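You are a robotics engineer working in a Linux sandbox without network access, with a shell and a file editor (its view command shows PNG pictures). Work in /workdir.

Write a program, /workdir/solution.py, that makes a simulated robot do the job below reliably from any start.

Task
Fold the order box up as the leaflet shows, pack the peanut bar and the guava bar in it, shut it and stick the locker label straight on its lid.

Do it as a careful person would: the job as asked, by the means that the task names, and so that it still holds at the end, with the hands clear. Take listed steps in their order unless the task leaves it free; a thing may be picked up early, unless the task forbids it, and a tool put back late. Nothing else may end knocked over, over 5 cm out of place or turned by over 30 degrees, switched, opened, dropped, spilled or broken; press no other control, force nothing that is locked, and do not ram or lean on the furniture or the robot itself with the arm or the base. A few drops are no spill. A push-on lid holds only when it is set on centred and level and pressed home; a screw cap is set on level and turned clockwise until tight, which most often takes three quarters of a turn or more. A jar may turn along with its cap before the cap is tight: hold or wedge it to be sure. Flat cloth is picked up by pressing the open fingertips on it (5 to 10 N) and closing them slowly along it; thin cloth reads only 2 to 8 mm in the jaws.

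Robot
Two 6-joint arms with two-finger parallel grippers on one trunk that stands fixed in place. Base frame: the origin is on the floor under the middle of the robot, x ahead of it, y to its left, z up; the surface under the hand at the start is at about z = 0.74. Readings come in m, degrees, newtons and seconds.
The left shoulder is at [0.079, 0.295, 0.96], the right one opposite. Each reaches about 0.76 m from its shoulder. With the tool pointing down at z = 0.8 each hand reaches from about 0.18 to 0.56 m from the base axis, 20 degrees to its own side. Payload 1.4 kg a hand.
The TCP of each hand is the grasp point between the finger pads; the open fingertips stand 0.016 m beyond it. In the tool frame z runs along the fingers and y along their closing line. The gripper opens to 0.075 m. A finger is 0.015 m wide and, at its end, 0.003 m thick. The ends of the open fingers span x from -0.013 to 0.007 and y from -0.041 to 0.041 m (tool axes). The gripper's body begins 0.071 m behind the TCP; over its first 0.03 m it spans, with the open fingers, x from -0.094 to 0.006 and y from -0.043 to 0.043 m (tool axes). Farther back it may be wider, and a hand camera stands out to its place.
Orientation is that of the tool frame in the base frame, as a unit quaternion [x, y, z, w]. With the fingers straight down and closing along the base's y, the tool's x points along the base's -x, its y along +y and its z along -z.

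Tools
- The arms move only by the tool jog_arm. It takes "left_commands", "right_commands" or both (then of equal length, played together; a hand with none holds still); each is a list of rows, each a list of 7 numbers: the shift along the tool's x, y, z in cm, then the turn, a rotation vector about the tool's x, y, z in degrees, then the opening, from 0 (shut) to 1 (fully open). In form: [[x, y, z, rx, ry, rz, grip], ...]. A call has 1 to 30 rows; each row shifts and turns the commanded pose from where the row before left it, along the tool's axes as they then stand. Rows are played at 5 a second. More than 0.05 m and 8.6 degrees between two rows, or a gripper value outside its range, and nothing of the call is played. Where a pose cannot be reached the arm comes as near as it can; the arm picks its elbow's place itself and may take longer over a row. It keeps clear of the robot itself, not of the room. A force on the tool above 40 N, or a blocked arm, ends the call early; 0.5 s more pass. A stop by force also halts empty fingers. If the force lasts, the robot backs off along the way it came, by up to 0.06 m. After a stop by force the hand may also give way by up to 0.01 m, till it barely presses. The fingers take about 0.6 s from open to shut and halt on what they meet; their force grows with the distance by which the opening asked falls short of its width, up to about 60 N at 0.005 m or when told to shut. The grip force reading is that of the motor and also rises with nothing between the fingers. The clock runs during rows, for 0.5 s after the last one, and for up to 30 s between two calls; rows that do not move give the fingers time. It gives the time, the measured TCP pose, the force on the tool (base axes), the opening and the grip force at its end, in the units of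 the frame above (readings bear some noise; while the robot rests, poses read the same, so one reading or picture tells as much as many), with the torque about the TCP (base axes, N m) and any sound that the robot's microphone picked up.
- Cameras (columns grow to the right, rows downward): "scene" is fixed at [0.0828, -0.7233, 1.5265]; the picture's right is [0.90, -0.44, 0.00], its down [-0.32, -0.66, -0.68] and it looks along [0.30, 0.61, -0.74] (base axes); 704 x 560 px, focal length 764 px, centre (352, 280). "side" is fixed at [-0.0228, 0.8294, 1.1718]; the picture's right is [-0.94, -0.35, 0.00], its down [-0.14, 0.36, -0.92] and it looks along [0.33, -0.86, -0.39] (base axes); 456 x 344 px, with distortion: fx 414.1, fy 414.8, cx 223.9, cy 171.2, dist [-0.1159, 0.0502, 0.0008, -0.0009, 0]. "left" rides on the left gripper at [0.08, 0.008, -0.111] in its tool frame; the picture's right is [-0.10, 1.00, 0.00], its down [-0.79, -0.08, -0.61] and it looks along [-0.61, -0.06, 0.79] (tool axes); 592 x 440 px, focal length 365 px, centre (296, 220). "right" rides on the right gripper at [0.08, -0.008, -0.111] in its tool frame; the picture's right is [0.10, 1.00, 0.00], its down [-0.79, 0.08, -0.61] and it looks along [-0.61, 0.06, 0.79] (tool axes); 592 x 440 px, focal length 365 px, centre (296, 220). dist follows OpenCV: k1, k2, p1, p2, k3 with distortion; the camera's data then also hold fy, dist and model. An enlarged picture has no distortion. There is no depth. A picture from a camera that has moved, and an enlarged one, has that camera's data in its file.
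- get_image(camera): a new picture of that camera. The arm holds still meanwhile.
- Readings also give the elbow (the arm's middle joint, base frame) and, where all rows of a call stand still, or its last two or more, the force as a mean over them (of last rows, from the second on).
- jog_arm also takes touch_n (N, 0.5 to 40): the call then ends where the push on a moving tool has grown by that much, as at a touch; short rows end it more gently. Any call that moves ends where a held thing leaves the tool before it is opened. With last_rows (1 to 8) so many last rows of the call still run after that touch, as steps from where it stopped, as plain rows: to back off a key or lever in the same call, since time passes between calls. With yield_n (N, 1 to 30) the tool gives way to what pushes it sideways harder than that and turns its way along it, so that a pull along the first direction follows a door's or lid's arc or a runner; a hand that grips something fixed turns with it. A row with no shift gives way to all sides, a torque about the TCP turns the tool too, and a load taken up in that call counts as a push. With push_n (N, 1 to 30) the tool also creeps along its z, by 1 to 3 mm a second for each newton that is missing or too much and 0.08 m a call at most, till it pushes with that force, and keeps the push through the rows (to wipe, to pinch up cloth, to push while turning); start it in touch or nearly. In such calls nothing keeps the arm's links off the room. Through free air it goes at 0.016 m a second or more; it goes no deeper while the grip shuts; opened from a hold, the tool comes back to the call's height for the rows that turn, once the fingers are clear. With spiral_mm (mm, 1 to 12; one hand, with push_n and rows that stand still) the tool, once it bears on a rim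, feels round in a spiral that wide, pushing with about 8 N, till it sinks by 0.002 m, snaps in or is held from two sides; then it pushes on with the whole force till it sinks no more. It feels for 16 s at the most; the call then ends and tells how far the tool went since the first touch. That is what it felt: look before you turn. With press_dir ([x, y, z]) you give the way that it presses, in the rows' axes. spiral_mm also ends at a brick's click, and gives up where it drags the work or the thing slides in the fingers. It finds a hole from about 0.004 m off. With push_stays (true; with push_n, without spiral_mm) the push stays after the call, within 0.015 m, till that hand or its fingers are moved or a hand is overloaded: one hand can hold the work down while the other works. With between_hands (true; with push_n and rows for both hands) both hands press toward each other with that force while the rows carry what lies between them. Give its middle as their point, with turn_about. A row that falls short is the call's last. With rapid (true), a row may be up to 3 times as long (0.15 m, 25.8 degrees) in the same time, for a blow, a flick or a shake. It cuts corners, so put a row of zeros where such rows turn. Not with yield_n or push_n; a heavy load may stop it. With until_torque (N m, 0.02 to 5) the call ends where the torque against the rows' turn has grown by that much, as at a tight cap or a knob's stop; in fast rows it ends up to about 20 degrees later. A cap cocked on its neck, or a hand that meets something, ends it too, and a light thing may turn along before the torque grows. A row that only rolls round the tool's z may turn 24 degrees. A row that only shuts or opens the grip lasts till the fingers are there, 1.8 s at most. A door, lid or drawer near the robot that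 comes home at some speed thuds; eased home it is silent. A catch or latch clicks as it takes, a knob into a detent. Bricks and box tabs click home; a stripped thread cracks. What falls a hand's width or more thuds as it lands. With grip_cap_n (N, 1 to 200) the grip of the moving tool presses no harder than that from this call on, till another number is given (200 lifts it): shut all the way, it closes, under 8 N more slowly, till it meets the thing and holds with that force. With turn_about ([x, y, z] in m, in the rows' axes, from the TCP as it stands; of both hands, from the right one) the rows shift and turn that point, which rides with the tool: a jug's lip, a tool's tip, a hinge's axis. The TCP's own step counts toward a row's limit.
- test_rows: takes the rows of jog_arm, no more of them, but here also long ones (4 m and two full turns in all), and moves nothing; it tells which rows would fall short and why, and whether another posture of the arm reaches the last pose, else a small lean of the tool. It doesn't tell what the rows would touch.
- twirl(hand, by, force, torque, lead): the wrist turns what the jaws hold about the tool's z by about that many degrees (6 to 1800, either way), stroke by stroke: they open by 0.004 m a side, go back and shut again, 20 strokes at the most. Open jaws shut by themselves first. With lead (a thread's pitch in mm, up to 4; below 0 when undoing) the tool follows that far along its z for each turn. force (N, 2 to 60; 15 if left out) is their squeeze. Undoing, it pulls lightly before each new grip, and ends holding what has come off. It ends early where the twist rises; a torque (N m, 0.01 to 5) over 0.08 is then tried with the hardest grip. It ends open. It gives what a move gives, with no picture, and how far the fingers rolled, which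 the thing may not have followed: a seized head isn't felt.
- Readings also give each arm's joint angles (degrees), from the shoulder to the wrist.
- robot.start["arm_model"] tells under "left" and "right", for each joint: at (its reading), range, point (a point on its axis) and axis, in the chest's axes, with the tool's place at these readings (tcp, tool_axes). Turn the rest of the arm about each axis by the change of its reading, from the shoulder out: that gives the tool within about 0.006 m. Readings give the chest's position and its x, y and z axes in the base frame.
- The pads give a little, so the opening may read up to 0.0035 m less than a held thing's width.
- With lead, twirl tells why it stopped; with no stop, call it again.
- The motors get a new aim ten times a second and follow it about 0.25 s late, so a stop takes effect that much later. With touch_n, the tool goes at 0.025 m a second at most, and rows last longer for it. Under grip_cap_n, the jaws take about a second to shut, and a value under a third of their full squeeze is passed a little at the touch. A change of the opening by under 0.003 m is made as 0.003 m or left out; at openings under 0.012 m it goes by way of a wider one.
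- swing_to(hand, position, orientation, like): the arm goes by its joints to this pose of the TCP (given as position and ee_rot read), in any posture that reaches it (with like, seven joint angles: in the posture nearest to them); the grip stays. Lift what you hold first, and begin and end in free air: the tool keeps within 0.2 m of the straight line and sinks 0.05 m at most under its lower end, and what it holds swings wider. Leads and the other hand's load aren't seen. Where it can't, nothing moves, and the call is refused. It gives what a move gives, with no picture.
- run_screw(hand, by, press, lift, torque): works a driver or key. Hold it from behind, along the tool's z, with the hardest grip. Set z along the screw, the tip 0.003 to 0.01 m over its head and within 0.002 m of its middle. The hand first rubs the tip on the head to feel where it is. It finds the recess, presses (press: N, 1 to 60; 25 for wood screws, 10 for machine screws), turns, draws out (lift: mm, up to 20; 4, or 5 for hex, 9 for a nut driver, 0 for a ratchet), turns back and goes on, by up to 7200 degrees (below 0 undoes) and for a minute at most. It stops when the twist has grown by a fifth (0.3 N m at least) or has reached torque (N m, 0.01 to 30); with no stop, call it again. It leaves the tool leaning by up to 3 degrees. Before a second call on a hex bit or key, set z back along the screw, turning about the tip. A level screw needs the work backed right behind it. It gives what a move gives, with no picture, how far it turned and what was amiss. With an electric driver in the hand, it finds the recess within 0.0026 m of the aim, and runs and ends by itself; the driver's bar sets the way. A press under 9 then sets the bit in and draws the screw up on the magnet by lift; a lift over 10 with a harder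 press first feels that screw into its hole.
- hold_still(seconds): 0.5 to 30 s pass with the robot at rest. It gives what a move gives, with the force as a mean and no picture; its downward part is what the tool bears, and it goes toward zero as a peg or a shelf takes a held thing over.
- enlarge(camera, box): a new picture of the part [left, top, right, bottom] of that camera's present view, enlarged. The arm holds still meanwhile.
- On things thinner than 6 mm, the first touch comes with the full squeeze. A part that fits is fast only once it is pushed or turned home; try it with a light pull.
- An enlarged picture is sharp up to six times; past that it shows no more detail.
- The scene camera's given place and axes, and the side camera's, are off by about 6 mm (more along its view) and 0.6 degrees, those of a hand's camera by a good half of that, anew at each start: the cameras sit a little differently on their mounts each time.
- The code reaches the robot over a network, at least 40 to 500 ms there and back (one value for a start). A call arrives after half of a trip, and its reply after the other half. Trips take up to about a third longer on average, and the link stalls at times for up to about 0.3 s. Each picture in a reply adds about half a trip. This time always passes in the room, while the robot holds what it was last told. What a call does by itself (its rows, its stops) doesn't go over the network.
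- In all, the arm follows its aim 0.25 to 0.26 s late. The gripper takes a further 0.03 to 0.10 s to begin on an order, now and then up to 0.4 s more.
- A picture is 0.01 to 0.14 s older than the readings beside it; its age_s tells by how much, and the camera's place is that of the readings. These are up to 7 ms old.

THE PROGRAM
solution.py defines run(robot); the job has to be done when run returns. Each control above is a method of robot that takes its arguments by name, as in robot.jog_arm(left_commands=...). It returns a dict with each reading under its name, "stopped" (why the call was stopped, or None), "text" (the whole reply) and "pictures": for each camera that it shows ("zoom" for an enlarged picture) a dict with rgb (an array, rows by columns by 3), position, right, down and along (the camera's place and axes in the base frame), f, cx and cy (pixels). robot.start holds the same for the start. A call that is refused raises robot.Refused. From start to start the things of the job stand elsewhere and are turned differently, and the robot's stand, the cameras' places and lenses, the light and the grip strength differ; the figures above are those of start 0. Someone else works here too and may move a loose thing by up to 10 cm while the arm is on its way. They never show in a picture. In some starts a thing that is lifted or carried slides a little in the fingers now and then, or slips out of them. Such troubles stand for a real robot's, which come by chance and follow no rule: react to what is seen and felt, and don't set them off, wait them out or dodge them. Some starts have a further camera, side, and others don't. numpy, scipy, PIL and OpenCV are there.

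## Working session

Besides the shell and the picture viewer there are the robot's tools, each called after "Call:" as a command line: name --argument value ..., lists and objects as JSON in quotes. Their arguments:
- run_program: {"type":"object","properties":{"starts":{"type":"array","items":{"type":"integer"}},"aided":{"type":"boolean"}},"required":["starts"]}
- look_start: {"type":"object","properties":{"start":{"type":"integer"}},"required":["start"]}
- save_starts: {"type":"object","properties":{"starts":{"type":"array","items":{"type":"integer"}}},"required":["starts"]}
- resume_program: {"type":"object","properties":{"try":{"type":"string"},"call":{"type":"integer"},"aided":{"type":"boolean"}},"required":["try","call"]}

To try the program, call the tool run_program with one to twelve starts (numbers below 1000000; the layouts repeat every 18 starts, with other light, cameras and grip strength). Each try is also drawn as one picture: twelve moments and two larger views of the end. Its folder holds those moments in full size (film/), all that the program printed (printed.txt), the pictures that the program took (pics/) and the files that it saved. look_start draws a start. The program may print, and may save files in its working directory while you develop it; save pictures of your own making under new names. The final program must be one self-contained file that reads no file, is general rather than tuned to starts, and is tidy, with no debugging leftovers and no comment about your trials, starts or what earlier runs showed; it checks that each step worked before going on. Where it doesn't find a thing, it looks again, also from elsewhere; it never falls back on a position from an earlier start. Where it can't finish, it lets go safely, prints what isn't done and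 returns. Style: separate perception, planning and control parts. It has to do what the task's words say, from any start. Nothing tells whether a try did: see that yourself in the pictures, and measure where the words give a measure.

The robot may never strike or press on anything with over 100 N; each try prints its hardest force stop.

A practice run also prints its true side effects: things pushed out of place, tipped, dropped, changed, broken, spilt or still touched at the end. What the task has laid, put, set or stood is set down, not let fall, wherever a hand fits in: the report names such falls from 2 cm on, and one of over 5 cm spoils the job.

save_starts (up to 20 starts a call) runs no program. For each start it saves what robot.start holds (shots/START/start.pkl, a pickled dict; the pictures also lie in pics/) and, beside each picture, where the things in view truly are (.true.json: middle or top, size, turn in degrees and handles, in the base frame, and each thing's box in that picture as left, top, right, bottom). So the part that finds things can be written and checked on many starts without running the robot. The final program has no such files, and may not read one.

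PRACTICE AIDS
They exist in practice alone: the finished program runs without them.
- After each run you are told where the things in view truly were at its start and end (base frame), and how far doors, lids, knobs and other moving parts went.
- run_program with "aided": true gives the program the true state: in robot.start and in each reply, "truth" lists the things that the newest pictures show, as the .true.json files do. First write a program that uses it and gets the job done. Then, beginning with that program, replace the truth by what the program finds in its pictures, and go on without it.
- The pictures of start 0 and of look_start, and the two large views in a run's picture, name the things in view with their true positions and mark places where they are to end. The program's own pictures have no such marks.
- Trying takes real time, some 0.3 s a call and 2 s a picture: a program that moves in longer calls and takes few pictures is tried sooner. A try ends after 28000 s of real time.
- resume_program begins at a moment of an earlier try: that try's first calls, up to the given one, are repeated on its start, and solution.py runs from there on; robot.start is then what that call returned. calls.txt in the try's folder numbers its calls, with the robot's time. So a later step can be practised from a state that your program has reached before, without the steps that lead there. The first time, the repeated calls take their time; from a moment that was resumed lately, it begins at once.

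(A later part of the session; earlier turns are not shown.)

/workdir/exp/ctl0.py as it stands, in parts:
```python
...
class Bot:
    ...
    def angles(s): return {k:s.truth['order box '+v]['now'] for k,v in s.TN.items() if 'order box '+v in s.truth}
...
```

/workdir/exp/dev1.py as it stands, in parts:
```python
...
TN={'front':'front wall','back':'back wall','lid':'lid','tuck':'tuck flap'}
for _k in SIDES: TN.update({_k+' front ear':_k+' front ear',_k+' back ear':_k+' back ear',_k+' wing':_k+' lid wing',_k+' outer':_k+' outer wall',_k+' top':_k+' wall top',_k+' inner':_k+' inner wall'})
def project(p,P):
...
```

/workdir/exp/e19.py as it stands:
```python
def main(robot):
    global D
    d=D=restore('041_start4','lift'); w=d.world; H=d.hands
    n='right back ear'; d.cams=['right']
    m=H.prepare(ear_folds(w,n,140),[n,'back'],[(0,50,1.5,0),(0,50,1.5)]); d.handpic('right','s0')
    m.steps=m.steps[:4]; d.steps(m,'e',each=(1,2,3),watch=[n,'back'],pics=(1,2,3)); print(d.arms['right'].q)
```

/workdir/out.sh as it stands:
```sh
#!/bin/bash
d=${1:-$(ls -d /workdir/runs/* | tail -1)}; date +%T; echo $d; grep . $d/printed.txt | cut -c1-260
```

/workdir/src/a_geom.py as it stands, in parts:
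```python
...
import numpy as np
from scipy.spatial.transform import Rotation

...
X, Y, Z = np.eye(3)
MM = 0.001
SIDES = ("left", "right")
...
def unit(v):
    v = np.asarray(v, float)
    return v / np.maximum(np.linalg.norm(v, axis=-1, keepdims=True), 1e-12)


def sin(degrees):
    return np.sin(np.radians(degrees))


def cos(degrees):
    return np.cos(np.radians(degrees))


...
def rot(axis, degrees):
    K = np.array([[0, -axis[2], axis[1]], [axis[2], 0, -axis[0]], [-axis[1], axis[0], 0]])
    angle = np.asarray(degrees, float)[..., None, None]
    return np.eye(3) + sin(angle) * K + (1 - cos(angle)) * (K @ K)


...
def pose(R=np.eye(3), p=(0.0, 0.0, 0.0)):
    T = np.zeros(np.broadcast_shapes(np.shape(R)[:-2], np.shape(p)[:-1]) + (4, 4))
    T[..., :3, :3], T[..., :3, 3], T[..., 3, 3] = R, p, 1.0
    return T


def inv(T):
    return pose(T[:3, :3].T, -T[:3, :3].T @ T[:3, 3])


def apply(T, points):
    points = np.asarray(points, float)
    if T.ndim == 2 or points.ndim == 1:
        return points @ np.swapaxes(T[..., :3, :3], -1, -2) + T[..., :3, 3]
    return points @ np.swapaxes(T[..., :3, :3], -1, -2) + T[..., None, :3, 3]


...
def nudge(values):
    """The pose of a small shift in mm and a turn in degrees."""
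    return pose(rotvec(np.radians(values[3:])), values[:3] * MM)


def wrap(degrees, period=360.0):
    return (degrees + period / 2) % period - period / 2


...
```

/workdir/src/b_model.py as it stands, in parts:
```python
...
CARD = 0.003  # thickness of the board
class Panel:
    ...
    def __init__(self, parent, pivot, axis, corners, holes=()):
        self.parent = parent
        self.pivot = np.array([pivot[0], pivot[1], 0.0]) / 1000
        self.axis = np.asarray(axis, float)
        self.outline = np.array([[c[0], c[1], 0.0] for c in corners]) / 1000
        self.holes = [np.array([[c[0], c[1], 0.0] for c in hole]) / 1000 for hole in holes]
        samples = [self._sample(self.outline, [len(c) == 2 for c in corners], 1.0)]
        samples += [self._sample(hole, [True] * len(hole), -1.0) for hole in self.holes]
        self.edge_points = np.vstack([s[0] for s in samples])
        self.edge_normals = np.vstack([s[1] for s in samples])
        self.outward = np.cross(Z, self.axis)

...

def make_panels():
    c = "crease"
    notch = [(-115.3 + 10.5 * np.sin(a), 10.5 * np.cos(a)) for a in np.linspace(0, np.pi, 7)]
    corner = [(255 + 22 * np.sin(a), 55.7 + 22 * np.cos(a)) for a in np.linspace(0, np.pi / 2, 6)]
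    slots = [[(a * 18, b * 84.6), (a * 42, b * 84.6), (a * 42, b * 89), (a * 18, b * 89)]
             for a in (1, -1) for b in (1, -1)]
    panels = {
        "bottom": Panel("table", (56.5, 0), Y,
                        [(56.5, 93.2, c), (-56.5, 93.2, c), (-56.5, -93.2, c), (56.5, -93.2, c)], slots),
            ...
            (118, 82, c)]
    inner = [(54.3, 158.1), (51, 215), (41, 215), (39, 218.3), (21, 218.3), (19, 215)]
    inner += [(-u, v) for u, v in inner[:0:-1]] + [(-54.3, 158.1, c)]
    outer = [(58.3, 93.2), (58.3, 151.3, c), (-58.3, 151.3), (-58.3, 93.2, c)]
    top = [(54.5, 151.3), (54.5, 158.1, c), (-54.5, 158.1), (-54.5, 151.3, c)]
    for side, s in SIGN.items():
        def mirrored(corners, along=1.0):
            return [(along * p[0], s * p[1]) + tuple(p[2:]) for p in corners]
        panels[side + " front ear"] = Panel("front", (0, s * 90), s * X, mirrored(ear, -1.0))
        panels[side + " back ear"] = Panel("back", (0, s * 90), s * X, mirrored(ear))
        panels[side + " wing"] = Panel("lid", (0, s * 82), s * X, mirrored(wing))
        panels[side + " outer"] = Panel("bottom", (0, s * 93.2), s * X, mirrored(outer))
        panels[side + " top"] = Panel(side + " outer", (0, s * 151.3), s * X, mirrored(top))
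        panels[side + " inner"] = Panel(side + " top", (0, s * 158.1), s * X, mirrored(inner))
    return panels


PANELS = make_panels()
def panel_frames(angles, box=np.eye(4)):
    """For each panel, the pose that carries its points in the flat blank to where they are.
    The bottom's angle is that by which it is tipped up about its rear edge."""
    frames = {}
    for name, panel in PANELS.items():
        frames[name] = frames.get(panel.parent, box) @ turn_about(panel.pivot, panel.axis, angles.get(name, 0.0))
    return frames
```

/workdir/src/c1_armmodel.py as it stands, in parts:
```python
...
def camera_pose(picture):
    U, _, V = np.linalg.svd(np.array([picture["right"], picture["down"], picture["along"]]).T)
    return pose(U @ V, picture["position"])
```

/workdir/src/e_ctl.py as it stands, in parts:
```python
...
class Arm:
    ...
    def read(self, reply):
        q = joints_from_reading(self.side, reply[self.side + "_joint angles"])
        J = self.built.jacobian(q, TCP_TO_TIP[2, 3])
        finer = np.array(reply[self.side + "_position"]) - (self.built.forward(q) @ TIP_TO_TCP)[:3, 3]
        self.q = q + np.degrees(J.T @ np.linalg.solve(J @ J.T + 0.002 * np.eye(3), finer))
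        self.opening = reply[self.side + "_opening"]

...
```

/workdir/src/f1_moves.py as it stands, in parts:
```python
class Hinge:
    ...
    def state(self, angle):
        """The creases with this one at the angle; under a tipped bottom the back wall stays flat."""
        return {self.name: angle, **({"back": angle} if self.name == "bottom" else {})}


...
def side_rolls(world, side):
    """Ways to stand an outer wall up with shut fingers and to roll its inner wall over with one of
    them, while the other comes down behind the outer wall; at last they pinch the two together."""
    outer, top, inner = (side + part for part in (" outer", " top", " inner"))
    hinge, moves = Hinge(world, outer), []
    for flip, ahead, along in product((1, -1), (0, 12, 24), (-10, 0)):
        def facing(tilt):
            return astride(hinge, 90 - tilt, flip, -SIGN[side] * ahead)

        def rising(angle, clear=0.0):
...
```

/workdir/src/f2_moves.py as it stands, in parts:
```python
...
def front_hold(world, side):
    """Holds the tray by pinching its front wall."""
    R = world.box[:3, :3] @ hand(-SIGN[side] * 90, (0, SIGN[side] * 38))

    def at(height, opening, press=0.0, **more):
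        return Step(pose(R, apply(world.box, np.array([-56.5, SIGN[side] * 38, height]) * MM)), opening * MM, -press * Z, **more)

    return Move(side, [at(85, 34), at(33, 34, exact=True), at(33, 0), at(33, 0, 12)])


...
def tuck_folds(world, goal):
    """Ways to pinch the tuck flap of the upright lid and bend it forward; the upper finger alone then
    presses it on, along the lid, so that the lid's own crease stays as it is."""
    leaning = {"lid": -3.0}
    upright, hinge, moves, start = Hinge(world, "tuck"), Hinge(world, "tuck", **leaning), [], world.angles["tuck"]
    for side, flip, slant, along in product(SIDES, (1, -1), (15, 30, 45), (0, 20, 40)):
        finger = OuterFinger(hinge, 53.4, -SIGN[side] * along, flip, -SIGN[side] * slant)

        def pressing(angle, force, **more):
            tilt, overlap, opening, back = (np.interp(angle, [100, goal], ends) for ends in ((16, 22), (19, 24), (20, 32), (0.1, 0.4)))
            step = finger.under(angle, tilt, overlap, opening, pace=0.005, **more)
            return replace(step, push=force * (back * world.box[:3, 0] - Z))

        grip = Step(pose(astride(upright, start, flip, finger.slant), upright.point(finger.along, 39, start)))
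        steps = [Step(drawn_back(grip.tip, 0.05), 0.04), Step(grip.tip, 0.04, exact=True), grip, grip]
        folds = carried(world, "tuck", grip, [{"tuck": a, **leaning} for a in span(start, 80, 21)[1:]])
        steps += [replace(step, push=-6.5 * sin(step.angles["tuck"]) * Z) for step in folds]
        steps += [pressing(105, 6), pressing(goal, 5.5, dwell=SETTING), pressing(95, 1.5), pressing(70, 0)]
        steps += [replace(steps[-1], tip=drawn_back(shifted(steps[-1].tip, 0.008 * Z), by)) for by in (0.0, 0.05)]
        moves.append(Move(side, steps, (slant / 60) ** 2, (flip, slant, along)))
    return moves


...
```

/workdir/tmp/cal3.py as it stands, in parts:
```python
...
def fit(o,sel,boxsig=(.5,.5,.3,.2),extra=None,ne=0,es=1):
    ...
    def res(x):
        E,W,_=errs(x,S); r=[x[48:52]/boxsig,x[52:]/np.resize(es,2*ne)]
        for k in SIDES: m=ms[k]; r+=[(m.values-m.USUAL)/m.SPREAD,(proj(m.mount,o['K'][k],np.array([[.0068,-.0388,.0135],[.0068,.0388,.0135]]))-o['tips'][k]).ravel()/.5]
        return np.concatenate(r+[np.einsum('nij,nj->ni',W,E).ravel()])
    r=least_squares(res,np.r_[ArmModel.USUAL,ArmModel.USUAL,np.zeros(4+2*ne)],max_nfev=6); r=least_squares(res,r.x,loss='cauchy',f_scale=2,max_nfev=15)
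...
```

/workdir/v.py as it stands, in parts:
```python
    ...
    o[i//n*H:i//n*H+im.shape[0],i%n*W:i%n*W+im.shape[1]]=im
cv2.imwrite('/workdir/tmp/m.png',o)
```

```bash
cd /workdir && cat > src/c2_vision.py <<'E'
class View:
    """A picture, in colours that make the table white, and the place that it was taken from."""

    def __init__(self, picture, place, white, doubt=(0.2, 0.02)):
        self.place, self.f, self.centre = place, picture["f"], np.array([picture["cx"], picture["cy"]])
        self.image = (cv2.GaussianBlur(picture["rgb"].astype(np.float32), (0, 0), 0.7) + 4) / np.float32(white)
        self.doubt = doubt  # by how many mm and degrees the place may be off

    def project(self, points):
        seen = apply(inv(self.place), points)
        return self.centre + self.f * seen[..., :2] / np.maximum(seen[..., 2:], 0.001)

    def sample(self, pixels, image=None):
        """The values at pixels that are given as an array of rows; near zero outside the picture."""
        return cv2.remap(self.image if image is None else image, np.clip(pixels, -9, 9999).astype(np.float32), None,
                         cv2.INTER_LINEAR, borderValue=(1e-3,) * 3)


def tints(colours):
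    """How far the colours are from white toward yellow, and from yellow toward red."""
    return np.log(colours[..., 0] / colours[..., 2]), np.log(colours[..., 0] / colours[..., 1])


def is_card(colours):
    warm, red = tints(colours)
    return (warm > 0.24) & (warm < 0.8) & (np.abs(red - 0.39 * warm) < 0.075) & (colours[..., 1] > 0.12)


def hull_planes(outline, count=14):
    """The lines round a panel, as rows (a, b, c) with a x + b y + c > 0 inside."""
    corners = cv2.convexHull(outline[:, :2].astype(np.float32))[:, 0]
    inward = unit((np.roll(corners, -1, axis=0) - corners) @ [[0, 1], [-1, 0]])
    return np.resize(np.column_stack([inward, -(corners * inward).sum(axis=1)]), (count, 3))


def lineage(name):
    return [name] + lineage(PANELS[name].parent) if name in PANELS else []


NAMES = list(PANELS)
BORDERS = np.array([hull_planes(panel.outline) for panel in PANELS.values()], np.float32)
CARRIES = np.array([[crease in lineage(name) for name in NAMES] for crease in NAMES])
EDGE_PANEL = np.concatenate([[i] * len(panel.edges) for i, panel in enumerate(PANELS.values())])
EDGES = np.vstack([panel.edges for panel in PANELS.values()])


def cast(frames, eye, points):
    """For each panel and each sight line to a point, the share of the way at which they meet."""
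    axes = frames[:, :3, :3]
    start = np.einsum("pi,pij->pj", eye - frames[:, :3, 3], axes).astype(np.float32)[..., None]
    way = np.swapaxes(axes, 1, 2).astype(np.float32) @ (points - eye).T.astype(np.float32)
    share = -start[:, 2] / (way[:, 2] + 1e-9)
    spot = start + share[:, None] * way
    spot[:, 2] = 1
    return np.where(((BORDERS @ spot).min(axis=1) > 0) & (share > 0), share, np.inf)


class Sighting:
    """The edges of the box that a view should show, and where within some mm of there it shows them."""

    def __init__(self, view, frames, reach, stride=1):
        frames, eye = np.array(list(frames.values())), view.place[:3, 3]
        panel, edges = EDGE_PANEL[::stride], EDGES[::stride]
        axes, cut = frames[panel, :3, :3], edges[:, 6] > 0
        points = np.einsum("nij,nj->ni", axes, edges[:, :3]) + frames[panel, :3, 3]
        outward, ray = np.einsum("nij,nj->ni", axes, edges[:, 3:6]), unit(points - eye)
        face = axes[..., 2] * -np.sign(dot(axes[..., 2], ray))[:, None]
        across = np.cross(ray, np.cross(face, outward))
        length, across = np.linalg.norm(across, axis=1), unit(across)
        points = points + np.where(cut[:, None], face, across) * CARD / 2
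        before = cast(frames, eye, points - 0.002 * across)
        before[panel, np.arange(len(panel))] = np.inf
        free = np.isinf(cast(frames, eye, points + 0.005 * across).min(axis=0))
        pixels = view.project(points)
        keep = ((before.min(axis=0) > 0.999) & (cut | free) & (length > 0.25) & (dot(across, outward) > 0.2)
                & ((pixels > 2) & (pixels < np.array(view.image.shape[1::-1]) - 3)).all(axis=1))
        keep[0] = True
        self.panel, self.points, self.across, self.length = panel[keep], points[keep], across[keep], length[keep] * stride
        strip = np.maximum(0, -dot(face, across) * cut)[keep] * CARD / MM
        self._match(view, pixels[keep], strip, free[keep], reach)

    def _match(self, view, pixels, strip, free, reach):
        """Goes across each edge, from the card's face outward, to where its colour ends."""
        normal = view.project(self.points + MM * self.across) - pixels
        self.pixel = 1 / np.maximum(np.linalg.norm(normal, axis=1), 1e-6)
        step, rows = np.maximum(reach / 10, 0.7 * self.pixel), np.arange(len(pixels))
        line = view.sample(pixels[:, None] + (normal * step[:, None])[:, None] * np.arange(-15, 26)[:, None])
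        at, card = np.arange(4, 27), is_card(line)
        offsets = np.outer(step, at - 15)
        contrast = np.abs((line[:, at + 1] - line[:, at - 1]) / line[:, at - 3]).max(axis=2)
        unrest = np.abs(line[:, at - 4, 1] / line[:, at - 3, 1] - 1)
        beyond = np.minimum(at + 3 + np.round(strip / step).astype(int)[:, None], 40)
        able = card[:, at - 3] & card[:, at - 4] & ~(free[:, None] & card[rows[:, None], beyond])
        able &= (contrast > 0.04 + 2.5 * unrest) & (np.abs(offsets) <= reach + step[:, None] / 2)
        able[:, 1:-1] &= (contrast[:, 1:-1] >= contrast[:, :-2]) & (contrast[:, 1:-1] >= contrast[:, 2:])
        merit = able * np.minimum(contrast, 0.15) * (1 - 0.5 * np.abs(offsets) / (reach + step[:, None]))
        best = 1 + merit[:, 1:-1].argmax(axis=1)
        a, b, c = (contrast[rows, best + i] for i in (-1, 0, 1))
        self.offset = offsets[rows, best] + step * np.clip((a - c) / np.minimum(2 * (a - 2 * b + c), -1e-6), -1, 1)
        self.found = able[rows, best]
        self.blur = strip * (strip < 2 * np.maximum(self.pixel, step))
        self.covered = ~self.found & ~card[:, 10] & (line[:, 10, 1] < 0.45)

    def score(self, reach):
        """For each edge point, how well the picture bears it out; the dark robot may cover it."""
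        return self.length * (self.found * (1 - 0.6 * np.minimum(1, (self.offset / reach) ** 2)) - 0.4 * ~self.covered)


def dot(a, b):
    return (a * b).sum(axis=-1)


def slid(box, by):
    """The pose moved along the table by mm in x and y, and turned by degrees."""
    return pose(rot(Z, by[2]) @ box[:3, :3], box[:3, 3] + [by[0] * MM, by[1] * MM, 0])


FOCUS = pose(p=(0.0, 0.0, 0.13))  # a camera's misplacement is reckoned at this point before it


class Fit:
    """The place of the box, its creases and the places of the cameras, drawn onto the edges in pictures."""

    def __init__(self, views, box, angles):
        self.views, self.box, self.angles = views, box, dict(angles)
        self.given = [view.place for view in views]
        self.nudges = np.zeros((len(views), 6))

    def sightings(self, reach, stride=1, **moved):
        frames = panel_frames({**self.angles, **moved}, self.box)
        return [Sighting(view, frames, reach, stride) for view in self.views]

    def score(self, reach, **moved):
        return sum(seen.score(reach).sum() for seen in self.sightings(reach, 2, **moved))

    def choose(self, states, reach):
        self.angles.update(max(states, key=lambda state: self.score(reach, **state)))

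    def refine(self, reaches, box_doubt, crease_doubts):
        """Each doubt tells by how many mm or degrees that value may be off."""
        creases = [NAMES.index(name) for name in crease_doubts]
        doubts = np.r_[box_doubt, box_doubt, box_doubt / 2, list(crease_doubts.values()),
                       np.repeat([view.doubt for view in self.views], 3)]
        shared = 3 + len(creases)
        values = np.r_[np.zeros(shared), self.nudges.ravel()]
        for reach in reaches:
            firmness, pull = np.diag(doubts ** -2.0), -values / doubts ** 2
            frames = panel_frames(self.angles, self.box)
            for i, (view, seen) in enumerate(zip(self.views, self.sightings(reach))):
                points, across, offset, panel = (a[seen.found] for a in (seen.points, seen.across, seen.offset, seen.panel))

                def turning(frame, pivot):
                    return np.cross(points - apply(frame, pivot), across) @ frame[:3, :3] * np.radians(1) / MM

                J = np.zeros((len(points), len(values)))
                J[:, :2], J[:, 2] = across[:, :2], turning(self.box, 0 * Z)[:, 2]
                for column, (name, crease) in enumerate(zip(crease_doubts, creases), 3):
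                    J[:, column] = turning(frames[name], PANELS[name].pivot) @ PANELS[name].axis * CARRIES[crease, panel]
                J[:, shared + 6 * i:][:, :6] = -np.hstack([across @ view.place[:3, :3], turning(view.place, FOCUS[:3, 3])])
                spread = (np.maximum(0.5 * seen.pixel, reach / 5) + seen.blur)[seen.found]
                weight = seen.length[seen.found] / (spread ** 2 + offset ** 2 / 3) / 10
                firmness, pull = firmness + J.T * weight @ J, pull + J.T * weight @ offset
            change = np.linalg.solve(firmness, pull)
            values, self.box = values + change, slid(self.box, change)
            self.angles.update({name: self.angles[name] + by for name, by in zip(crease_doubts, change[3:])})
            self.nudges = values[shared:].reshape(-1, 6)
            for view, given, by in zip(self.views, self.given, self.nudges):
                view.place = given @ FOCUS @ nudge(by) @ inv(FOCUS)
        self.spread = np.linalg.inv(firmness)
        return self

    def support(self, names=NAMES):
        """How many edge points of these panels are found where they should be, and what share that is."""
        good = total = 0.0
        for seen in self.sightings(2.5):
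            own = np.isin(seen.panel, [NAMES.index(name) for name in names]) * seen.length
            good, total = good + own @ seen.found, total + own @ ~seen.covered
        return good, good / (total + 1)
E
python3 - <<'E'
import re
s=open('/workdir/src/b_model.py').read()
a=s.index("        samples = [self._sample"); b=s.index("def make_panels")
s=s[:a]+'''        self.edges = np.vstack([self._sample(self.outline, [len(c) == 2 for c in corners], 1.0)]
                               + [self._sample(hole, [True] * len(hole), -1.0) for hole in self.holes])
        self.outward = np.cross(Z, self.axis)

    @staticmethod
    def _sample(loop, is_cut, outward, spacing=0.004):
        """Rows of a point on the edge, the way out of the panel there, and whether the edge is cut."""
        following, rows = np.roll(loop, -1, axis=0), []
        outward *= np.sign(np.cross(loop, following)[:, 2].sum())
        for a, b, cut in zip(loop, following, is_cut):
            count = int(np.linalg.norm(b - a) / spacing + 0.1)
            rows += [[*(a + (i + 0.5) / count * (b - a)), *(outward * np.cross(unit(b - a), Z)), cut] for i in range(count)]
        return rows


'''+s[b:]
open('/workdir/src/b_model.py','w').write(s)
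E
cat > off.py <<'E'
# offline: python3 off.py script.py  (runs script inside the namespace of the current sources)
import sys,os,types,glob; src=open(sys.argv[1]).read() if len(sys.argv)>1 and sys.argv[1]!='-' else sys.stdin.read(); os.chdir('/workdir/tmp'); sys.path.insert(0,'/workdir')
m=types.ModuleType('sol'); sys.modules['sol']=m; G=m.__dict__
for f in sorted(glob.glob('/workdir/src/*.py'))+sorted(glob.glob('/workdir/dev/*.py')): exec(compile(open(f).read(),f,'exec'),G)
G['DRY']=True; G['ROBOT']=object(); G['ARGS']=sys.argv[2:]; exec(src,G)
E
mkdir -p dev; cat > dev/a_util.py <<'E'
import pickle, time, os, sys, traceback, glob, json
np.set_printoptions(precision=3,suppress=True,linewidth=200)
DRY=False
TN={'front':'front wall','back':'back wall','lid':'lid','tuck':'tuck flap'}
for _k in SIDES: TN.update({_k+' front ear':_k+' front ear',_k+' back ear':_k+' back ear',_k+' wing':_k+' lid wing',_k+' outer':_k+' outer wall',_k+' top':_k+' wall top',_k+' inner':_k+' inner wall'})
ab=lambda k:''.join(w[0] for w in k.split()) if ' ' in k else k
rr=lambda v,n=0:','.join(f'{x:.{n}f}' for x in np.ravel(v))
yawof=lambda B:np.degrees(np.arctan2(B[1,0],B[0,0]))
FLAT0=dict.fromkeys(PANELS,0.)
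def start_truth(S):
    o={}
    for f in glob.glob(f'/workdir/shots/{S%18}/pics/*.true.json'):
        T=json.load(open(f)); o.update({t['name']:t for t in (T if isinstance(T,list) else T['things'])})
    return o
def overlay(view,frames=None,seen=None,col=(0,255,0),im=None):
    if im is None: im=np.ascontiguousarray(np.clip(view.image*200,0,255).astype(np.uint8)[...,::-1])
    for n,q in PANELS.items() if frames else ():
        P=apply(frames[n],q.outline)
        if apply(inv(view.place),P)[:,2].min()>0.01: cv2.polylines(im,[np.round(view.project(P)*8).astype(np.int32)],True,col,1,cv2.LINE_AA,3)
    if seen is not None:
        for uv,f,c in zip(view.project(seen.points+seen.across*(seen.offset*seen.found*MM)[:,None]),seen.found,seen.covered): cv2.circle(im,tuple(np.round(np.clip(uv,-99,999)*8).astype(int).tolist()),10,(0,255,0) if f else (255,128,0) if c else (0,0,255),-1,cv2.LINE_AA,3)
    return im
def montage(ims,tags=None,n=None,W=None):
    n=n or (min(3,len(ims)) if len(ims)!=4 else 2); W=W or min(700,1400//n); H=W*3//4; o=np.zeros((H*-(-len(ims)//n),W*n,3),np.uint8)
    for i,im in enumerate(ims):
        f=min(W/im.shape[1],H/im.shape[0]); im=cv2.resize(im,None,fx=f,fy=f,interpolation=cv2.INTER_AREA)[:H,:W].copy()
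        if tags: cv2.putText(im,str(tags[i]),(4,16),0,.5,(0,255,255),1)
        o[i//n*H:i//n*H+im.shape[0],i%n*W:i%n*W+im.shape[1]]=im
    cv2.imwrite('/workdir/tmp/m.png',o)
E
head -30 tmp/cal3.py; ls runs/045_start4; ./out.sh runs/048_start4 | head -20; cat exp/e19.py exp/e20.py 2>/dev/null | head -30
```

```text
exec(open('/workdir/lib.py').read())
out=pickle.load(open('/workdir/tmp/cal2.pkl','rb')); PV=pose(p=[0,0,.13])
def fit(o,sel,boxsig=(.5,.5,.3,.2),extra=None,ne=0,es=1):
    obs=[x for x in o['obs'] if np.allclose(x['B'],o['obs'][0]['B'])]; ms={k:ArmModel(k,o['models'][k]['given_mount']) for k in SIDES}; B=obs[0]['B']
    for x in obs: x['g']=gravity_torque(x['k'],x['a']['q']); x['W']=np.linalg.cholesky(np.linalg.inv(x['cov']+np.diag([.0004**2]*3+[.0015**2]*3))).T
    def errs(x,S):
        Bx=B@pose(rot(Z,x[50]),(x[48]/1e3,x[49]/1e3,x[51]/1e3)); E=[];Wt=[];Tp=[]
        for i,k in enumerate(SIDES):
            s=[y for y in S if y['k']==k]; m=ms[k]; m.values=v=x[24*i:24*i+24]; q=np.array([y['a']['q'] for y in s])
            qq=q+v[:6]+v[12:18]*np.array([y['g'] for y in s])+v[18:]*np.array([y['a']['slip'] for y in s])
            T=extra(k,qq,x[52+ne*i:52+ne*i+ne]) if extra else forward(k,qq)
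            Mi=np.array([inv(Bx@y['M']) for y in s]); D=Mi@T@m.mount@PV; E.append(np.c_[D[:,:3,3],log_rot(D[:,:3,:3])]); Wt+=[y['W'] for y in s]
            tp=apply(inv(m.mount@PV),[0,0,.016]); Tp.append(apply(D,tp)-tp)
        return np.vstack(E),np.array(Wt),np.vstack(Tp)
    S=[y for y in obs if sel(y)]
    def res(x):
        E,W,_=errs(x,S); r=[x[48:52]/boxsig,x[52:]/np.resize(es,2*ne)]
        for k in SIDES: m=ms[k]; r+=[(m.values-m.USUAL)/m.SPREAD,(proj(m.mount,o['K'][k],np.array([[.0068,-.0388,.0135],[.0068,.0388,.0135]]))-o['tips'][k]).ravel()/.5]
        return np.concatenate(r+[np.einsum('nij,nj->ni',W,E).ravel()])
    r=least_squares(res,np.r_[ArmModel.USUAL,ArmModel.USUAL,np.zeros(4+2*ne)],max_nfev=6); r=least_squares(res,r.x,loss='cauchy',f_scale=2,max_nfev=15)
    E,W,Tp=errs(r.x,obs); e=np.linalg.norm(Tp,axis=1)*1e3
    print(len(S),'cost %.0f'%r.cost,'tip err med/90/max',np.round(np.percentile(e,[50,90,100]),1),'rot',np.round(np.degrees(np.percentile(np.linalg.norm(E[:,3:],axis=1),[50,90])),2),'box',np.round(r.x[48:52],1))
    return r.x
if __name__=='__main__':
  for run,o in out.items():
    print(run)
    for sel in (lambda y:not y['tag'],lambda y:y['tag'] and y['n']%10<2,lambda y:True):
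        x=fit(o,sel); print('   ',np.round(x[:12],1),np.round(x[24:36],1))
    print(np.round(x[12:24],2),np.round(x[36:48],2))
calls.txt
film
film.png
log.pkl
pics
printed.txt
solution.py
09:34:15
runs/048_start4
39 76s slide6 box 381,46,-4.4 | l 35,-14,44 e-0,-1,3 w[ 0.4 0.3 -1. ] o69.0
# S1 left (-30, 1) cost 1.65 | hold (100, -75, 1.5) [-0.   -0.57] | cpu 2.6
51 131s S126 box 382,47,-5.1 TILT34 bottom=34 front=51 back=33 ro=2 | l -38,-35,100 e-0,-3,1 w[ 0.2 0.2 -0.4] o2.5
CHECKPOINT S1 048_start4 53
54 142s placed box 348,0,0.4 TILT1 front=62 back=30 | l -72,-37,35 e-1,-2,2 w[ 0.9 -0.3 -1.4] o2.5
  >> 59 left hand out of reach, approached as far as the arm can: row 27 (row 27: the arm would meet the other arm; short by 0.02 m and 2.0 degrees)
EXC Failure('a move ended early: out of reach') [('main', 1364), ('lead', 824), ('follow', 678), ('_play', 699)]
def main(robot):
    global D
    d=D=restore('041_start4','lift'); w=d.world; H=d.hands
    n='right back ear'; d.cams=['right']
    m=H.prepare(ear_folds(w,n,140),[n,'back'],[(0,50,1.5,0),(0,50,1.5)]); d.handpic('right','s0')
    m.steps=m.steps[:4]; d.steps(m,'e',each=(1,2,3),watch=[n,'back'],pics=(1,2,3)); print(d.arms['right'].q)
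def main(robot):
    global D
    d=D=Dev(robot); w=d.world; H=d.hands; d.calibrate(); d.zoom(r=.3); d.sync(); rg=np.random.default_rng(1)
    for k in SIDES:
        n=0; a=d.arms[k]; got=[]
        while len(got)<(2 if DRY else 36):
            R=hand(rg.uniform(-150,150),np.array([rg.uniform(-45,30),SIGN[k]*rg.uniform(-35,60)])); T=pose(R,apply(w.box,[rg.uniform(-.1,.12),SIGN[k]*rg.uniform(-.02,.2),rg.uniform(.03,.14)]))
            C=T@TIP_TO_TCP@a.model.mount; P=apply(w.box,EP); uv=proj(C,robot.start['pictures'][k],P)
            if ((uv>0)&(uv<[592,330])).all(1).sum()<110: continue
            try: m=H.planner.best([Move(k,[Step(T,.075)])],())
            except Failure: continue
            if m.cost<.7: got.append(T)
        while got:
            T=got.pop(int(np.argmin([np.abs(inverse(k,T@TIP_TO_TCP)-a.q).max() for T in got]))); H.travel(k,T,.075); d.body.pic(k,tag='rich')
        H.park(k)
```

```bash
cd /workdir && cat > src/c3_things.py <<'E'
def grid(xs, ys, z):
    return np.stack(np.broadcast_arrays(xs[:, None], ys, z), axis=-1)


WORK_AREA = grid(np.arange(0.15, 0.65, 0.012), np.arange(-0.33, 0.33, 0.012), TABLE).reshape(-1, 1, 3)


def table_colour(picture):
    view = View(picture, camera_pose(picture), 1.0)
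    colours = view.sample(view.project(WORK_AREA))[:, 0]
    colours = colours[colours[:, 2] > 0.8 * np.percentile(colours[colours[:, 2] > 1, 2], 90)]
    return np.median(colours, axis=0)


def search_box(views, angles, yaws):
    """The pose in which the box, folded as it is, covers the most card in the pictures."""
    frames, edges = np.array(list(panel_frames(angles).values()))[EDGE_PANEL[::11]], EDGES[::11]
    points = np.einsum("nij,nj->ni", frames[:, :3, :3], edges[:, :3] - 0.004 * edges[:, 3:6]) + frames[:, :3, 3]
    masks = [np.maximum(is_card(view.image), 0.5 * (view.image[..., 1] < 0.4)).astype(np.float32) for view in views]
    scores = np.array([sum(view.sample(view.project(WORK_AREA + points @ rot(Z, yaw).T), mask - 0.5).sum(axis=1)
                           for view, mask in zip(views, masks)) for yaw in yaws])
    turn, spot = np.unravel_index(scores.argmax(), scores.shape)
    return pose(rot(Z, yaws[turn]), WORK_AREA[spot, 0] + Z * CARD / 2)


BAR = np.array([0.085, 0.052, 0.017])
LABEL_HEAD = np.array([0.0105, 0.076, 0.0])  # the lime strip along the label's far edge
HEAD_TO_LABEL = pose(p=(-0.0178, 0.0, 0.0))
FEEDER_HEIGHT = 0.075
COLOURS = {"peanut bar": lambda warm, red: (warm - red > 0.55) & (red > 0.12),
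           "guava bar": lambda warm, red: (warm - red < 0.3) & (red > 0.65),
           "label": lambda warm, red: (warm - red > 0.5) & (red < 0.03)}


def find_thing(view, name, size, height):
    """The pose of a level, coloured block whose middle is at this height; None if the view doesn't show it whole."""
    mask = COLOURS[name](*tints(view.image)) & (view.image[..., 0] > 0.25)
    bridge = int(0.004 * view.f / np.linalg.norm(view.place[:3, 3] - WORK_AREA.mean(axis=0))) // 2 * 2 + 3
    mask = cv2.morphologyEx(mask.astype(np.uint8), cv2.MORPH_CLOSE, np.ones((bridge, bridge), np.uint8))
    patches = cv2.findContours(mask, cv2.RETR_EXTERNAL, cv2.CHAIN_APPROX_SIMPLE)[0]
    corners = np.array(list(product((-0.5, 0.5), repeat=3))) * size
    ways = np.array([cos(np.arange(0, 360, 5)), sin(np.arange(0, 360, 5))])
    for patch in sorted(patches, key=cv2.contourArea, reverse=True)[:8]:
        ray = view.place[:3, :3] @ np.r_[((patch.min(axis=0) + patch.max(axis=0))[0] / 2 - view.centre) / view.f, 1]
        depth = (height - view.place[2, 3]) / ray[2]
        start, extent = pose(p=view.place[:3, 3] + depth * ray), (patch[:, 0] @ ways).max(axis=0)
        if depth < 0 or not 0.1 < start[0, 3] < 0.85 or abs(start[1, 3]) > 0.75:
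            continue

        def misses(values):
            outline = view.project(apply(slid(start, values), corners))
            return ((outline @ ways).max(axis=0) - extent) * depth / view.f / MM - values[3]

        best = min((least_squares(misses, [0, 0, yaw, 0], loss="soft_l1", f_scale=0.7, max_nfev=25) for yaw in (-60, 0, 60)),
                   key=lambda result: result.cost)
        DBG.append((name,np.percentile(np.abs(best.fun), 90), best.x[3]))
        if np.percentile(np.abs(best.fun), 90) < 2.5 and abs(best.x[3]) < 3:
            return slid(start, [*best.x[:2], wrap(best.x[2], 180)])
    return None


def find_table_edge(view):
    """The x from which on the table is seen to be there."""
    xs = np.arange(0.12, 0.37, 0.002)
    spots = grid(xs, np.arange(-0.3, 0.4, 0.005), TABLE)
    colours, eye = np.log(view.sample(view.project(spots))), view.place[:3, 3]
    steps = np.percentile(np.abs(colours[4:] - colours[:-4]).max(axis=2), 45, axis=1)
    return xs[2:-2], steps
E
sed -i 's/^from scipy.spatial.transform import Rotation/from scipy.optimize import least_squares\nfrom scipy.spatial.transform import Rotation/; s/^MM = 0.001/MM = 0.001\nTABLE = 0.74/' src/a_geom.py; echo 'DBG=[]' >> dev/a_util.py
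python3 off.py <<'E'
for S in range(18):
    st=pickle.load(open(f'/workdir/shots/{S}/start.pkl','rb')); T=start_truth(S); p=st['pictures']['scene']; t0=time.time()
    v=View(p,camera_pose(p),table_colour(p)); B=search_box([v],FLAT0,np.arange(-180,180,6)); t1=time.time()
    f=Fit([v],B,FLAT0).refine((16,12,8,5,3,3),20,{}); b=T['order box']; t2=time.time()
    o=f"{S} box {rr((B[:2,3]-b['centre'][:2])*1e3)},{wrap(yawof(B)-b['yaw']-90):.0f} -> {rr((f.box[:2,3]-b['centre'][:2])*1e3)},{wrap(yawof(f.box)-b['yaw']-90):.1f} sup {rr(f.support(),2)} t {t1-t0:.1f} {t2-t1:.2f}"; sh=f.box[:2,3]-b['centre'][:2]
    for n,tn,size,h in (('peanut bar',0,BAR,.7485),('guava bar',0,BAR,.7485),('label','locker label',LABEL_HEAD,.8155)):
        DBG.clear(); P=find_thing(v,n,size,h); t=T[tn or n]
        if P is not None and tn: P=P@HEAD_TO_LABEL
        o+=f" | {n[0]} "+('none' if P is None else f"{rr((P[:2,3]-t['centre'][:2]-sh)*1e3)},{wrap(yawof(P)-t['yaw']-90,180):.0f}")+' '+' '.join('('+rr(d[1:],1)+')' for d in DBG[-1:])
    print(o)
E
```

```text
0 box -4,10,-1 -> -7,3,-0.4 sup 410.43,0.97 t 0.8 0.02 | p none (9.0,12.6) | g none (8.1,40.0) | l 1,0,0 (0.9,0.3)
1 box 53,34,-122 -> 58,34,-123.5 sup 39.68,0.10 t 0.8 0.02 | p -77,-28,-0 (1.2,2.7) | g -76,-27,-1 (0.9,2.7) | l none (1.5,3.1)
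2 box -19,-3,-2 -> -11,2,-0.2 sup 423.34,0.92 t 0.9 0.02 | p -0,3,1 (1.1,2.3) | g none (9.8,40.7) | l none (1.3,3.1)
3 box 83,14,-120 -> 84,17,-119.7 sup 36.92,0.08 t 0.8 0.02 | p none (1.4,3.5) | g none (5.4,26.9) | l -77,-15,-1 (1.5,2.2)
4 box 1,-11,0 -> 3,-6,-0.6 sup 454.42,0.97 t 0.8 0.02 | p none (1.3,3.1) | g none (10.4,43.1) | l -1,-0,-0 (1.1,0.4)
5 box -13,2,0 -> -12,6,-0.2 sup 422.64,0.95 t 0.8 0.02 | p 5,-5,0 (0.9,1.9) | g 5,-5,-0 (0.8,2.3) | l -3,-1,1 (1.1,1.4)
6 box 19,-22,3 -> 12,-16,-0.0 sup 272.03,0.65 t 0.8 0.02 | p -5,7,0 (0.6,1.1) | g 0,9,1 (0.5,1.1) | l none (8.9,13.4)
7 box 51,-61,117 -> 50,-63,117.4 sup 34.22,0.08 t 0.7 0.02 | p none  | g none (5.8,17.4) | l -48,65,-0 (1.8,2.0)
8 box 63,-46,127 -> 70,-47,127.3 sup 32.32,0.08 t 0.8 0.02 | p none (3.1,6.2) | g none (7.7,5.0) | l -71,48,-1 (1.2,0.8)
9 box 3,-8,2 -> 4,-7,1.5 sup 371.19,0.95 t 0.7 0.03 | p -4,4,1 (1.7,2.3) | g none (10.0,38.3) | l 9,-2,4 (1.6,1.3)
10 box 84,-53,121 -> 80,-52,120.3 sup 51.96,0.11 t 0.8 0.02 | p none (1.2,3.1) | g -74,54,-1 (0.8,2.9) | l none 
11 box 50,-57,130 -> 58,-62,130.5 sup 58.42,0.12 t 0.8 0.02 | p none (1.1,4.2) | g none (10.4,46.9) | l none (2.0,5.6)
12 box -11,0,-5 -> -4,3,0.2 sup 356.93,0.95 t 0.7 0.02 | p none (1.0,3.1) | g none (4.8,24.7) | l 2,-2,-1 (1.6,2.2)
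13 box 32,-65,119 -> 27,-66,117.0 sup 38.71,0.08 t 0.7 0.02 | p none (1.4,3.9) | g none (1.7,3.8) | l -34,73,0 (1.0,1.0)
14 box 31,-102,121 -> 28,-104,119.8 sup 49.13,0.10 t 0.7 0.02 | p none (1.1,4.9) | g none (6.1,37.0) | l -32,91,1 (0.8,0.6)
15 box 73,-54,127 -> 76,-58,124.8 sup 46.71,0.10 t 0.7 0.02 | p none (1.2,3.9) | g none (4.7,22.2) | l none (1.7,3.4)
16 box 67,58,-116 -> 64,57,-116.4 sup 29.56,0.08 t 0.7 0.02 | p none (1.6,3.4) | g none (10.5,43.0) | l -56,-53,-2 (1.5,1.8)
17 box 61,20,-129 -> 67,15,-131.3 sup 37.22,0.13 t 0.7 0.02 | p none (9.1,5.9) | g none (4.7,24.7) | l none 
```

```bash
cd /workdir && python3 - <<'E'
s=open('/workdir/src/c3_things.py').read()
a=s.index('    """The pose in which the box, folded'); b=s.index("    turn, spot = np.unravel")
s=s[:a]+'''    """The pose in which the box, folded as it is, has card inside its edges and none outside."""
    frames, edges = np.array(list(panel_frames(angles).values()))[EDGE_PANEL], EDGES
    rims = [np.einsum("nij,nj->ni", frames[:, :3, :3], edges[:, :3] + by * edges[:, 3:6]) + frames[:, :3, 3] for by in (-0.011, 0.011)]
    scores = 0.0
    for view in views:
        inner, outer = (rim[edges[:, 6] > 0][::6] for rim in rims)
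        mask = np.maximum(is_card(view.image), 0.5 * (view.image[..., 1] < 0.4)).astype(np.float32) - 0.5
        scores += np.array([sum(sign * view.sample(view.project(WORK_AREA + rim @ rot(Z, yaw).T), mask).sum(axis=1)
                                for sign, rim in ((2, inner), (-1, outer))) for yaw in yaws])
'''+s[b:]
s=s.replace("< 2.5 and abs(best.x[3]) < 3:","< 2.5 and abs(best.x[3]) < 2 + 2 * depth / view.f / MM:")
open('/workdir/src/c3_things.py','w').write(s)
E
cat > tmp/t1.py <<'E'
ims=[]
for S in range(18):
    st=pickle.load(open(f'/workdir/shots/{S}/start.pkl','rb')); T=start_truth(S); p=st['pictures']['scene']; t0=time.time()
    v=View(p,camera_pose(p),table_colour(p)); B=search_box([v],FLAT0,np.arange(-180,180,6)); t1=time.time()
    f=Fit([v],B,FLAT0).refine((16,12,8,5,3,3),20,{}); b=T['order box']; t2=time.time()
    o=f"{S} box {rr((f.box[:2,3]-b['centre'][:2])*1e3)},{wrap(yawof(f.box)-b['yaw']-90):.1f} sup {f.support()[1]:.2f}"; sh=f.box[:2,3]-b['centre'][:2]
    for n,tn,size,h in (('peanut bar',0,BAR,.7485),('guava bar',0,BAR,.7485),('label','locker label',LABEL_HEAD,.8155)):
        DBG.clear(); P=find_thing(v,n,size,h); t=T[tn or n]
        if P is not None and tn: P=P@HEAD_TO_LABEL
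        o+=f" | {n[0]} "+('none' if P is None else f"{rr((P[:2,3]-t['centre'][:2]-sh)*1e3)},{wrap(yawof(P)-t['yaw']-90,180):.0f}")+' '+' '.join('('+rr(d[1:],1)+')' for d in DBG[:1])
    print(o)
    top=v.sample(v.project(grid(np.arange(.95,.1,-.002),np.arange(.5,-.4,-.002),TABLE)))
    g=np.log(top[...,1]); bh=cv2.morphologyEx(g,cv2.MORPH_BLACKHAT,np.ones((11,1))); ims.append(cv2.cvtColor(np.clip(bh*600,0,255).astype(np.uint8),cv2.COLOR_GRAY2BGR))
montage(ims,range(18),5,280)
E
python3 off.py tmp/t1.py
```

```text
0 box -7,3,-0.4 sup 0.97 | p none (9.0,12.6) | g none (6.5,31.3) | l 1,0,0 (0.9,0.3)
1 box -23,8,-1.2 sup 0.96 | p 4,-3,-0 (1.2,2.7) | g 5,-1,-1 (0.9,2.7) | l -5,-4,-0 (1.5,3.1)
2 box -11,2,-0.2 sup 0.91 | p -0,3,1 (1.1,2.3) | g none (5.8,2.9) | l 0,-4,-1 (1.3,3.1)
3 box 8,-1,0.2 sup 0.82 | p -1,-6,-0 (1.4,3.5) | g none (6.9,11.2) | l -1,3,-1 (1.6,2.2)
4 box 3,-6,-0.6 sup 0.97 | p 2,-0,-0 (1.3,3.1) | g none (5.9,8.7) | l -1,-0,-0 (1.1,0.4)
5 box -12,6,-0.2 sup 0.95 | p 5,-5,0 (0.9,1.9) | g 5,-5,-0 (0.8,2.3) | l -3,-1,1 (1.1,1.4)
6 box 12,-16,-0.0 sup 0.65 | p -5,7,0 (0.6,1.1) | g 0,9,1 (0.5,1.1) | l none (8.9,13.4)
7 box -1,0,0.2 sup 0.77 | p none  | g none (5.8,17.4) | l 3,2,-0 (1.8,2.0)
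8 box -3,1,0.2 sup 0.97 | p none (3.1,6.2) | g none (7.7,5.0) | l 2,1,-1 (1.2,0.8)
9 box 4,-7,1.5 sup 0.95 | p -4,4,1 (1.7,2.3) | g none (4.3,2.9) | l 9,-2,4 (1.6,1.3)
10 box 4,4,-0.3 sup 0.97 | p 2,-1,-0 (1.2,3.1) | g 2,-2,-1 (0.8,2.9) | l none 
11 box -8,24,-0.4 sup 0.71 | p 0,-12,0 (1.1,4.2) | g 2,-16,-1 (1.4,3.9) | l -2,8,-2 (2.0,5.6)
12 box -3,3,0.2 sup 0.95 | p 1,-1,1 (1.0,3.1) | g none (7.6,12.4) | l 2,-2,-1 (1.6,2.2)
13 box -8,9,0.3 sup 0.98 | p -2,7,1 (1.4,3.9) | g -0,5,-1 (1.7,3.8) | l 2,-2,0 (1.0,1.0)
14 box -4,-17,0.1 sup 0.95 | p -1,-0,1 (1.1,4.9) | g none (6.9,13.3) | l 0,4,1 (0.8,0.6)
15 box 4,-2,-0.1 sup 0.88 | p -1,-1,-0 (1.2,3.9) | g none (7.3,15.2) | l 3,-4,3 (1.7,3.4)
16 box 6,4,0.4 sup 0.91 | p 0,-2,1 (1.6,3.4) | g none (7.5,4.2) | l 2,0,-2 (1.5,1.8)
17 box 6,2,-0.2 sup 0.71 | p none (9.1,5.9) | g none (7.7,14.1) | l none 
```

View /workdir/tmp/m.png

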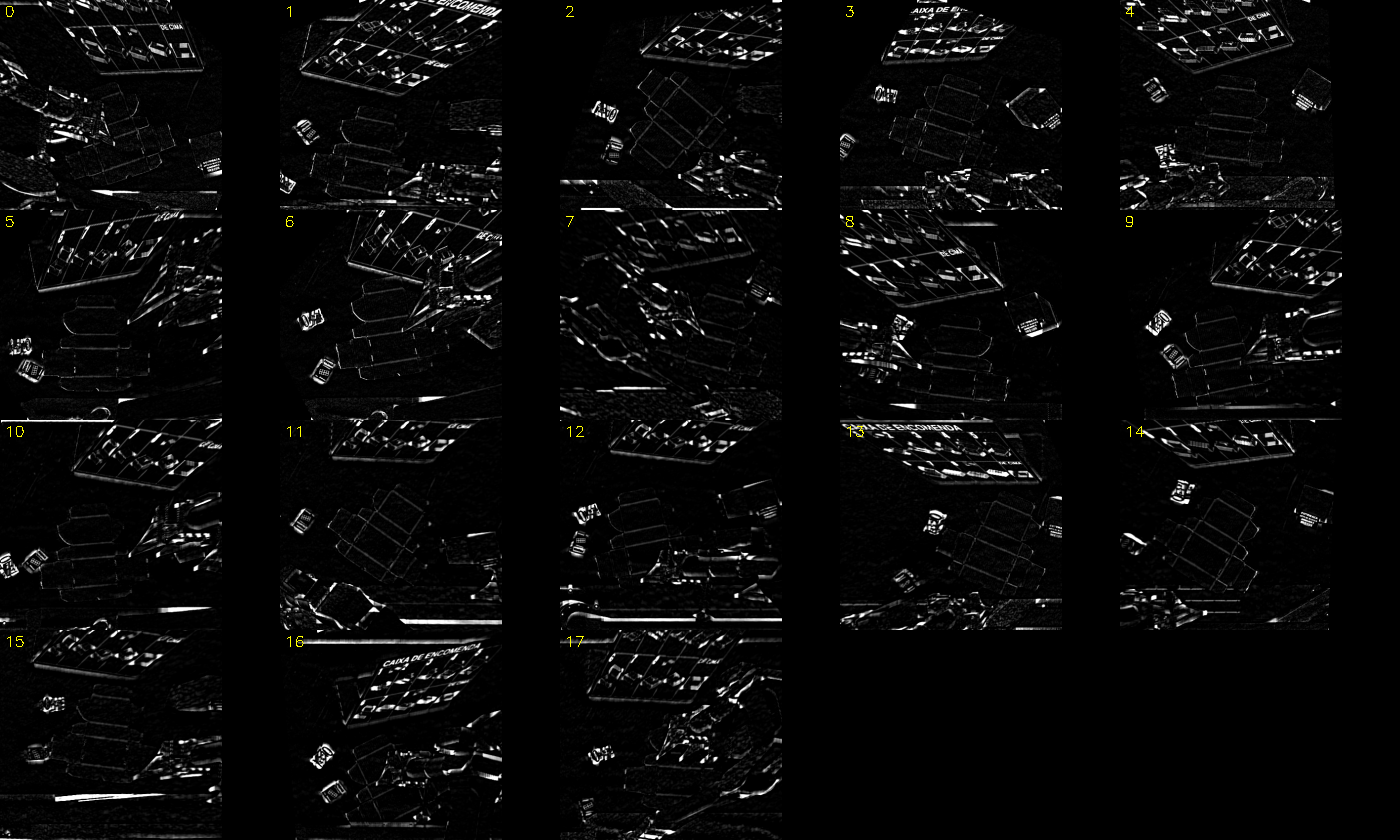

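```bash
cd /workdir && python3 off.py <<'E'
ims=[]
L=[p for p in pickle.load(open('/workdir/runs/072_start4/log.pkl','rb'))['log']]
st=pickle.load(open(f'/workdir/shots/4/start.pkl','rb')); wh=table_colour(st['pictures']['scene'])
def add(v,c):
    u=v.project(np.array(c)); r=int(.06*v.f/np.linalg.norm(v.place[:3,3]-c)); im=overlay(v); m=COLOURS['guava bar'](*tints(v.image))&(v.image[...,0]>.25)
    for a in (im,cv2.cvtColor(m.astype(np.uint8)*255,cv2.COLOR_GRAY2BGR)): ims.append(cv2.getRectSubPix(a,(2*r,int(1.5*r)),tuple(u.tolist())))
for p in L[1:3]: add(View(p,camera_pose(p),wh),p['truth']['guava bar']['centre'])
for S in (3,14,15,16):
    st=pickle.load(open(f'/workdir/shots/{S}/start.pkl','rb')); p=st['pictures']['scene']; add(View(p,camera_pose(p),table_colour(p)),start_truth(S)['guava bar']['centre'])
montage(ims,None,4,260); print(start_truth(3).get('leaflet'),start_truth(1).get('leaflet'))
E
```

```text
None None
```

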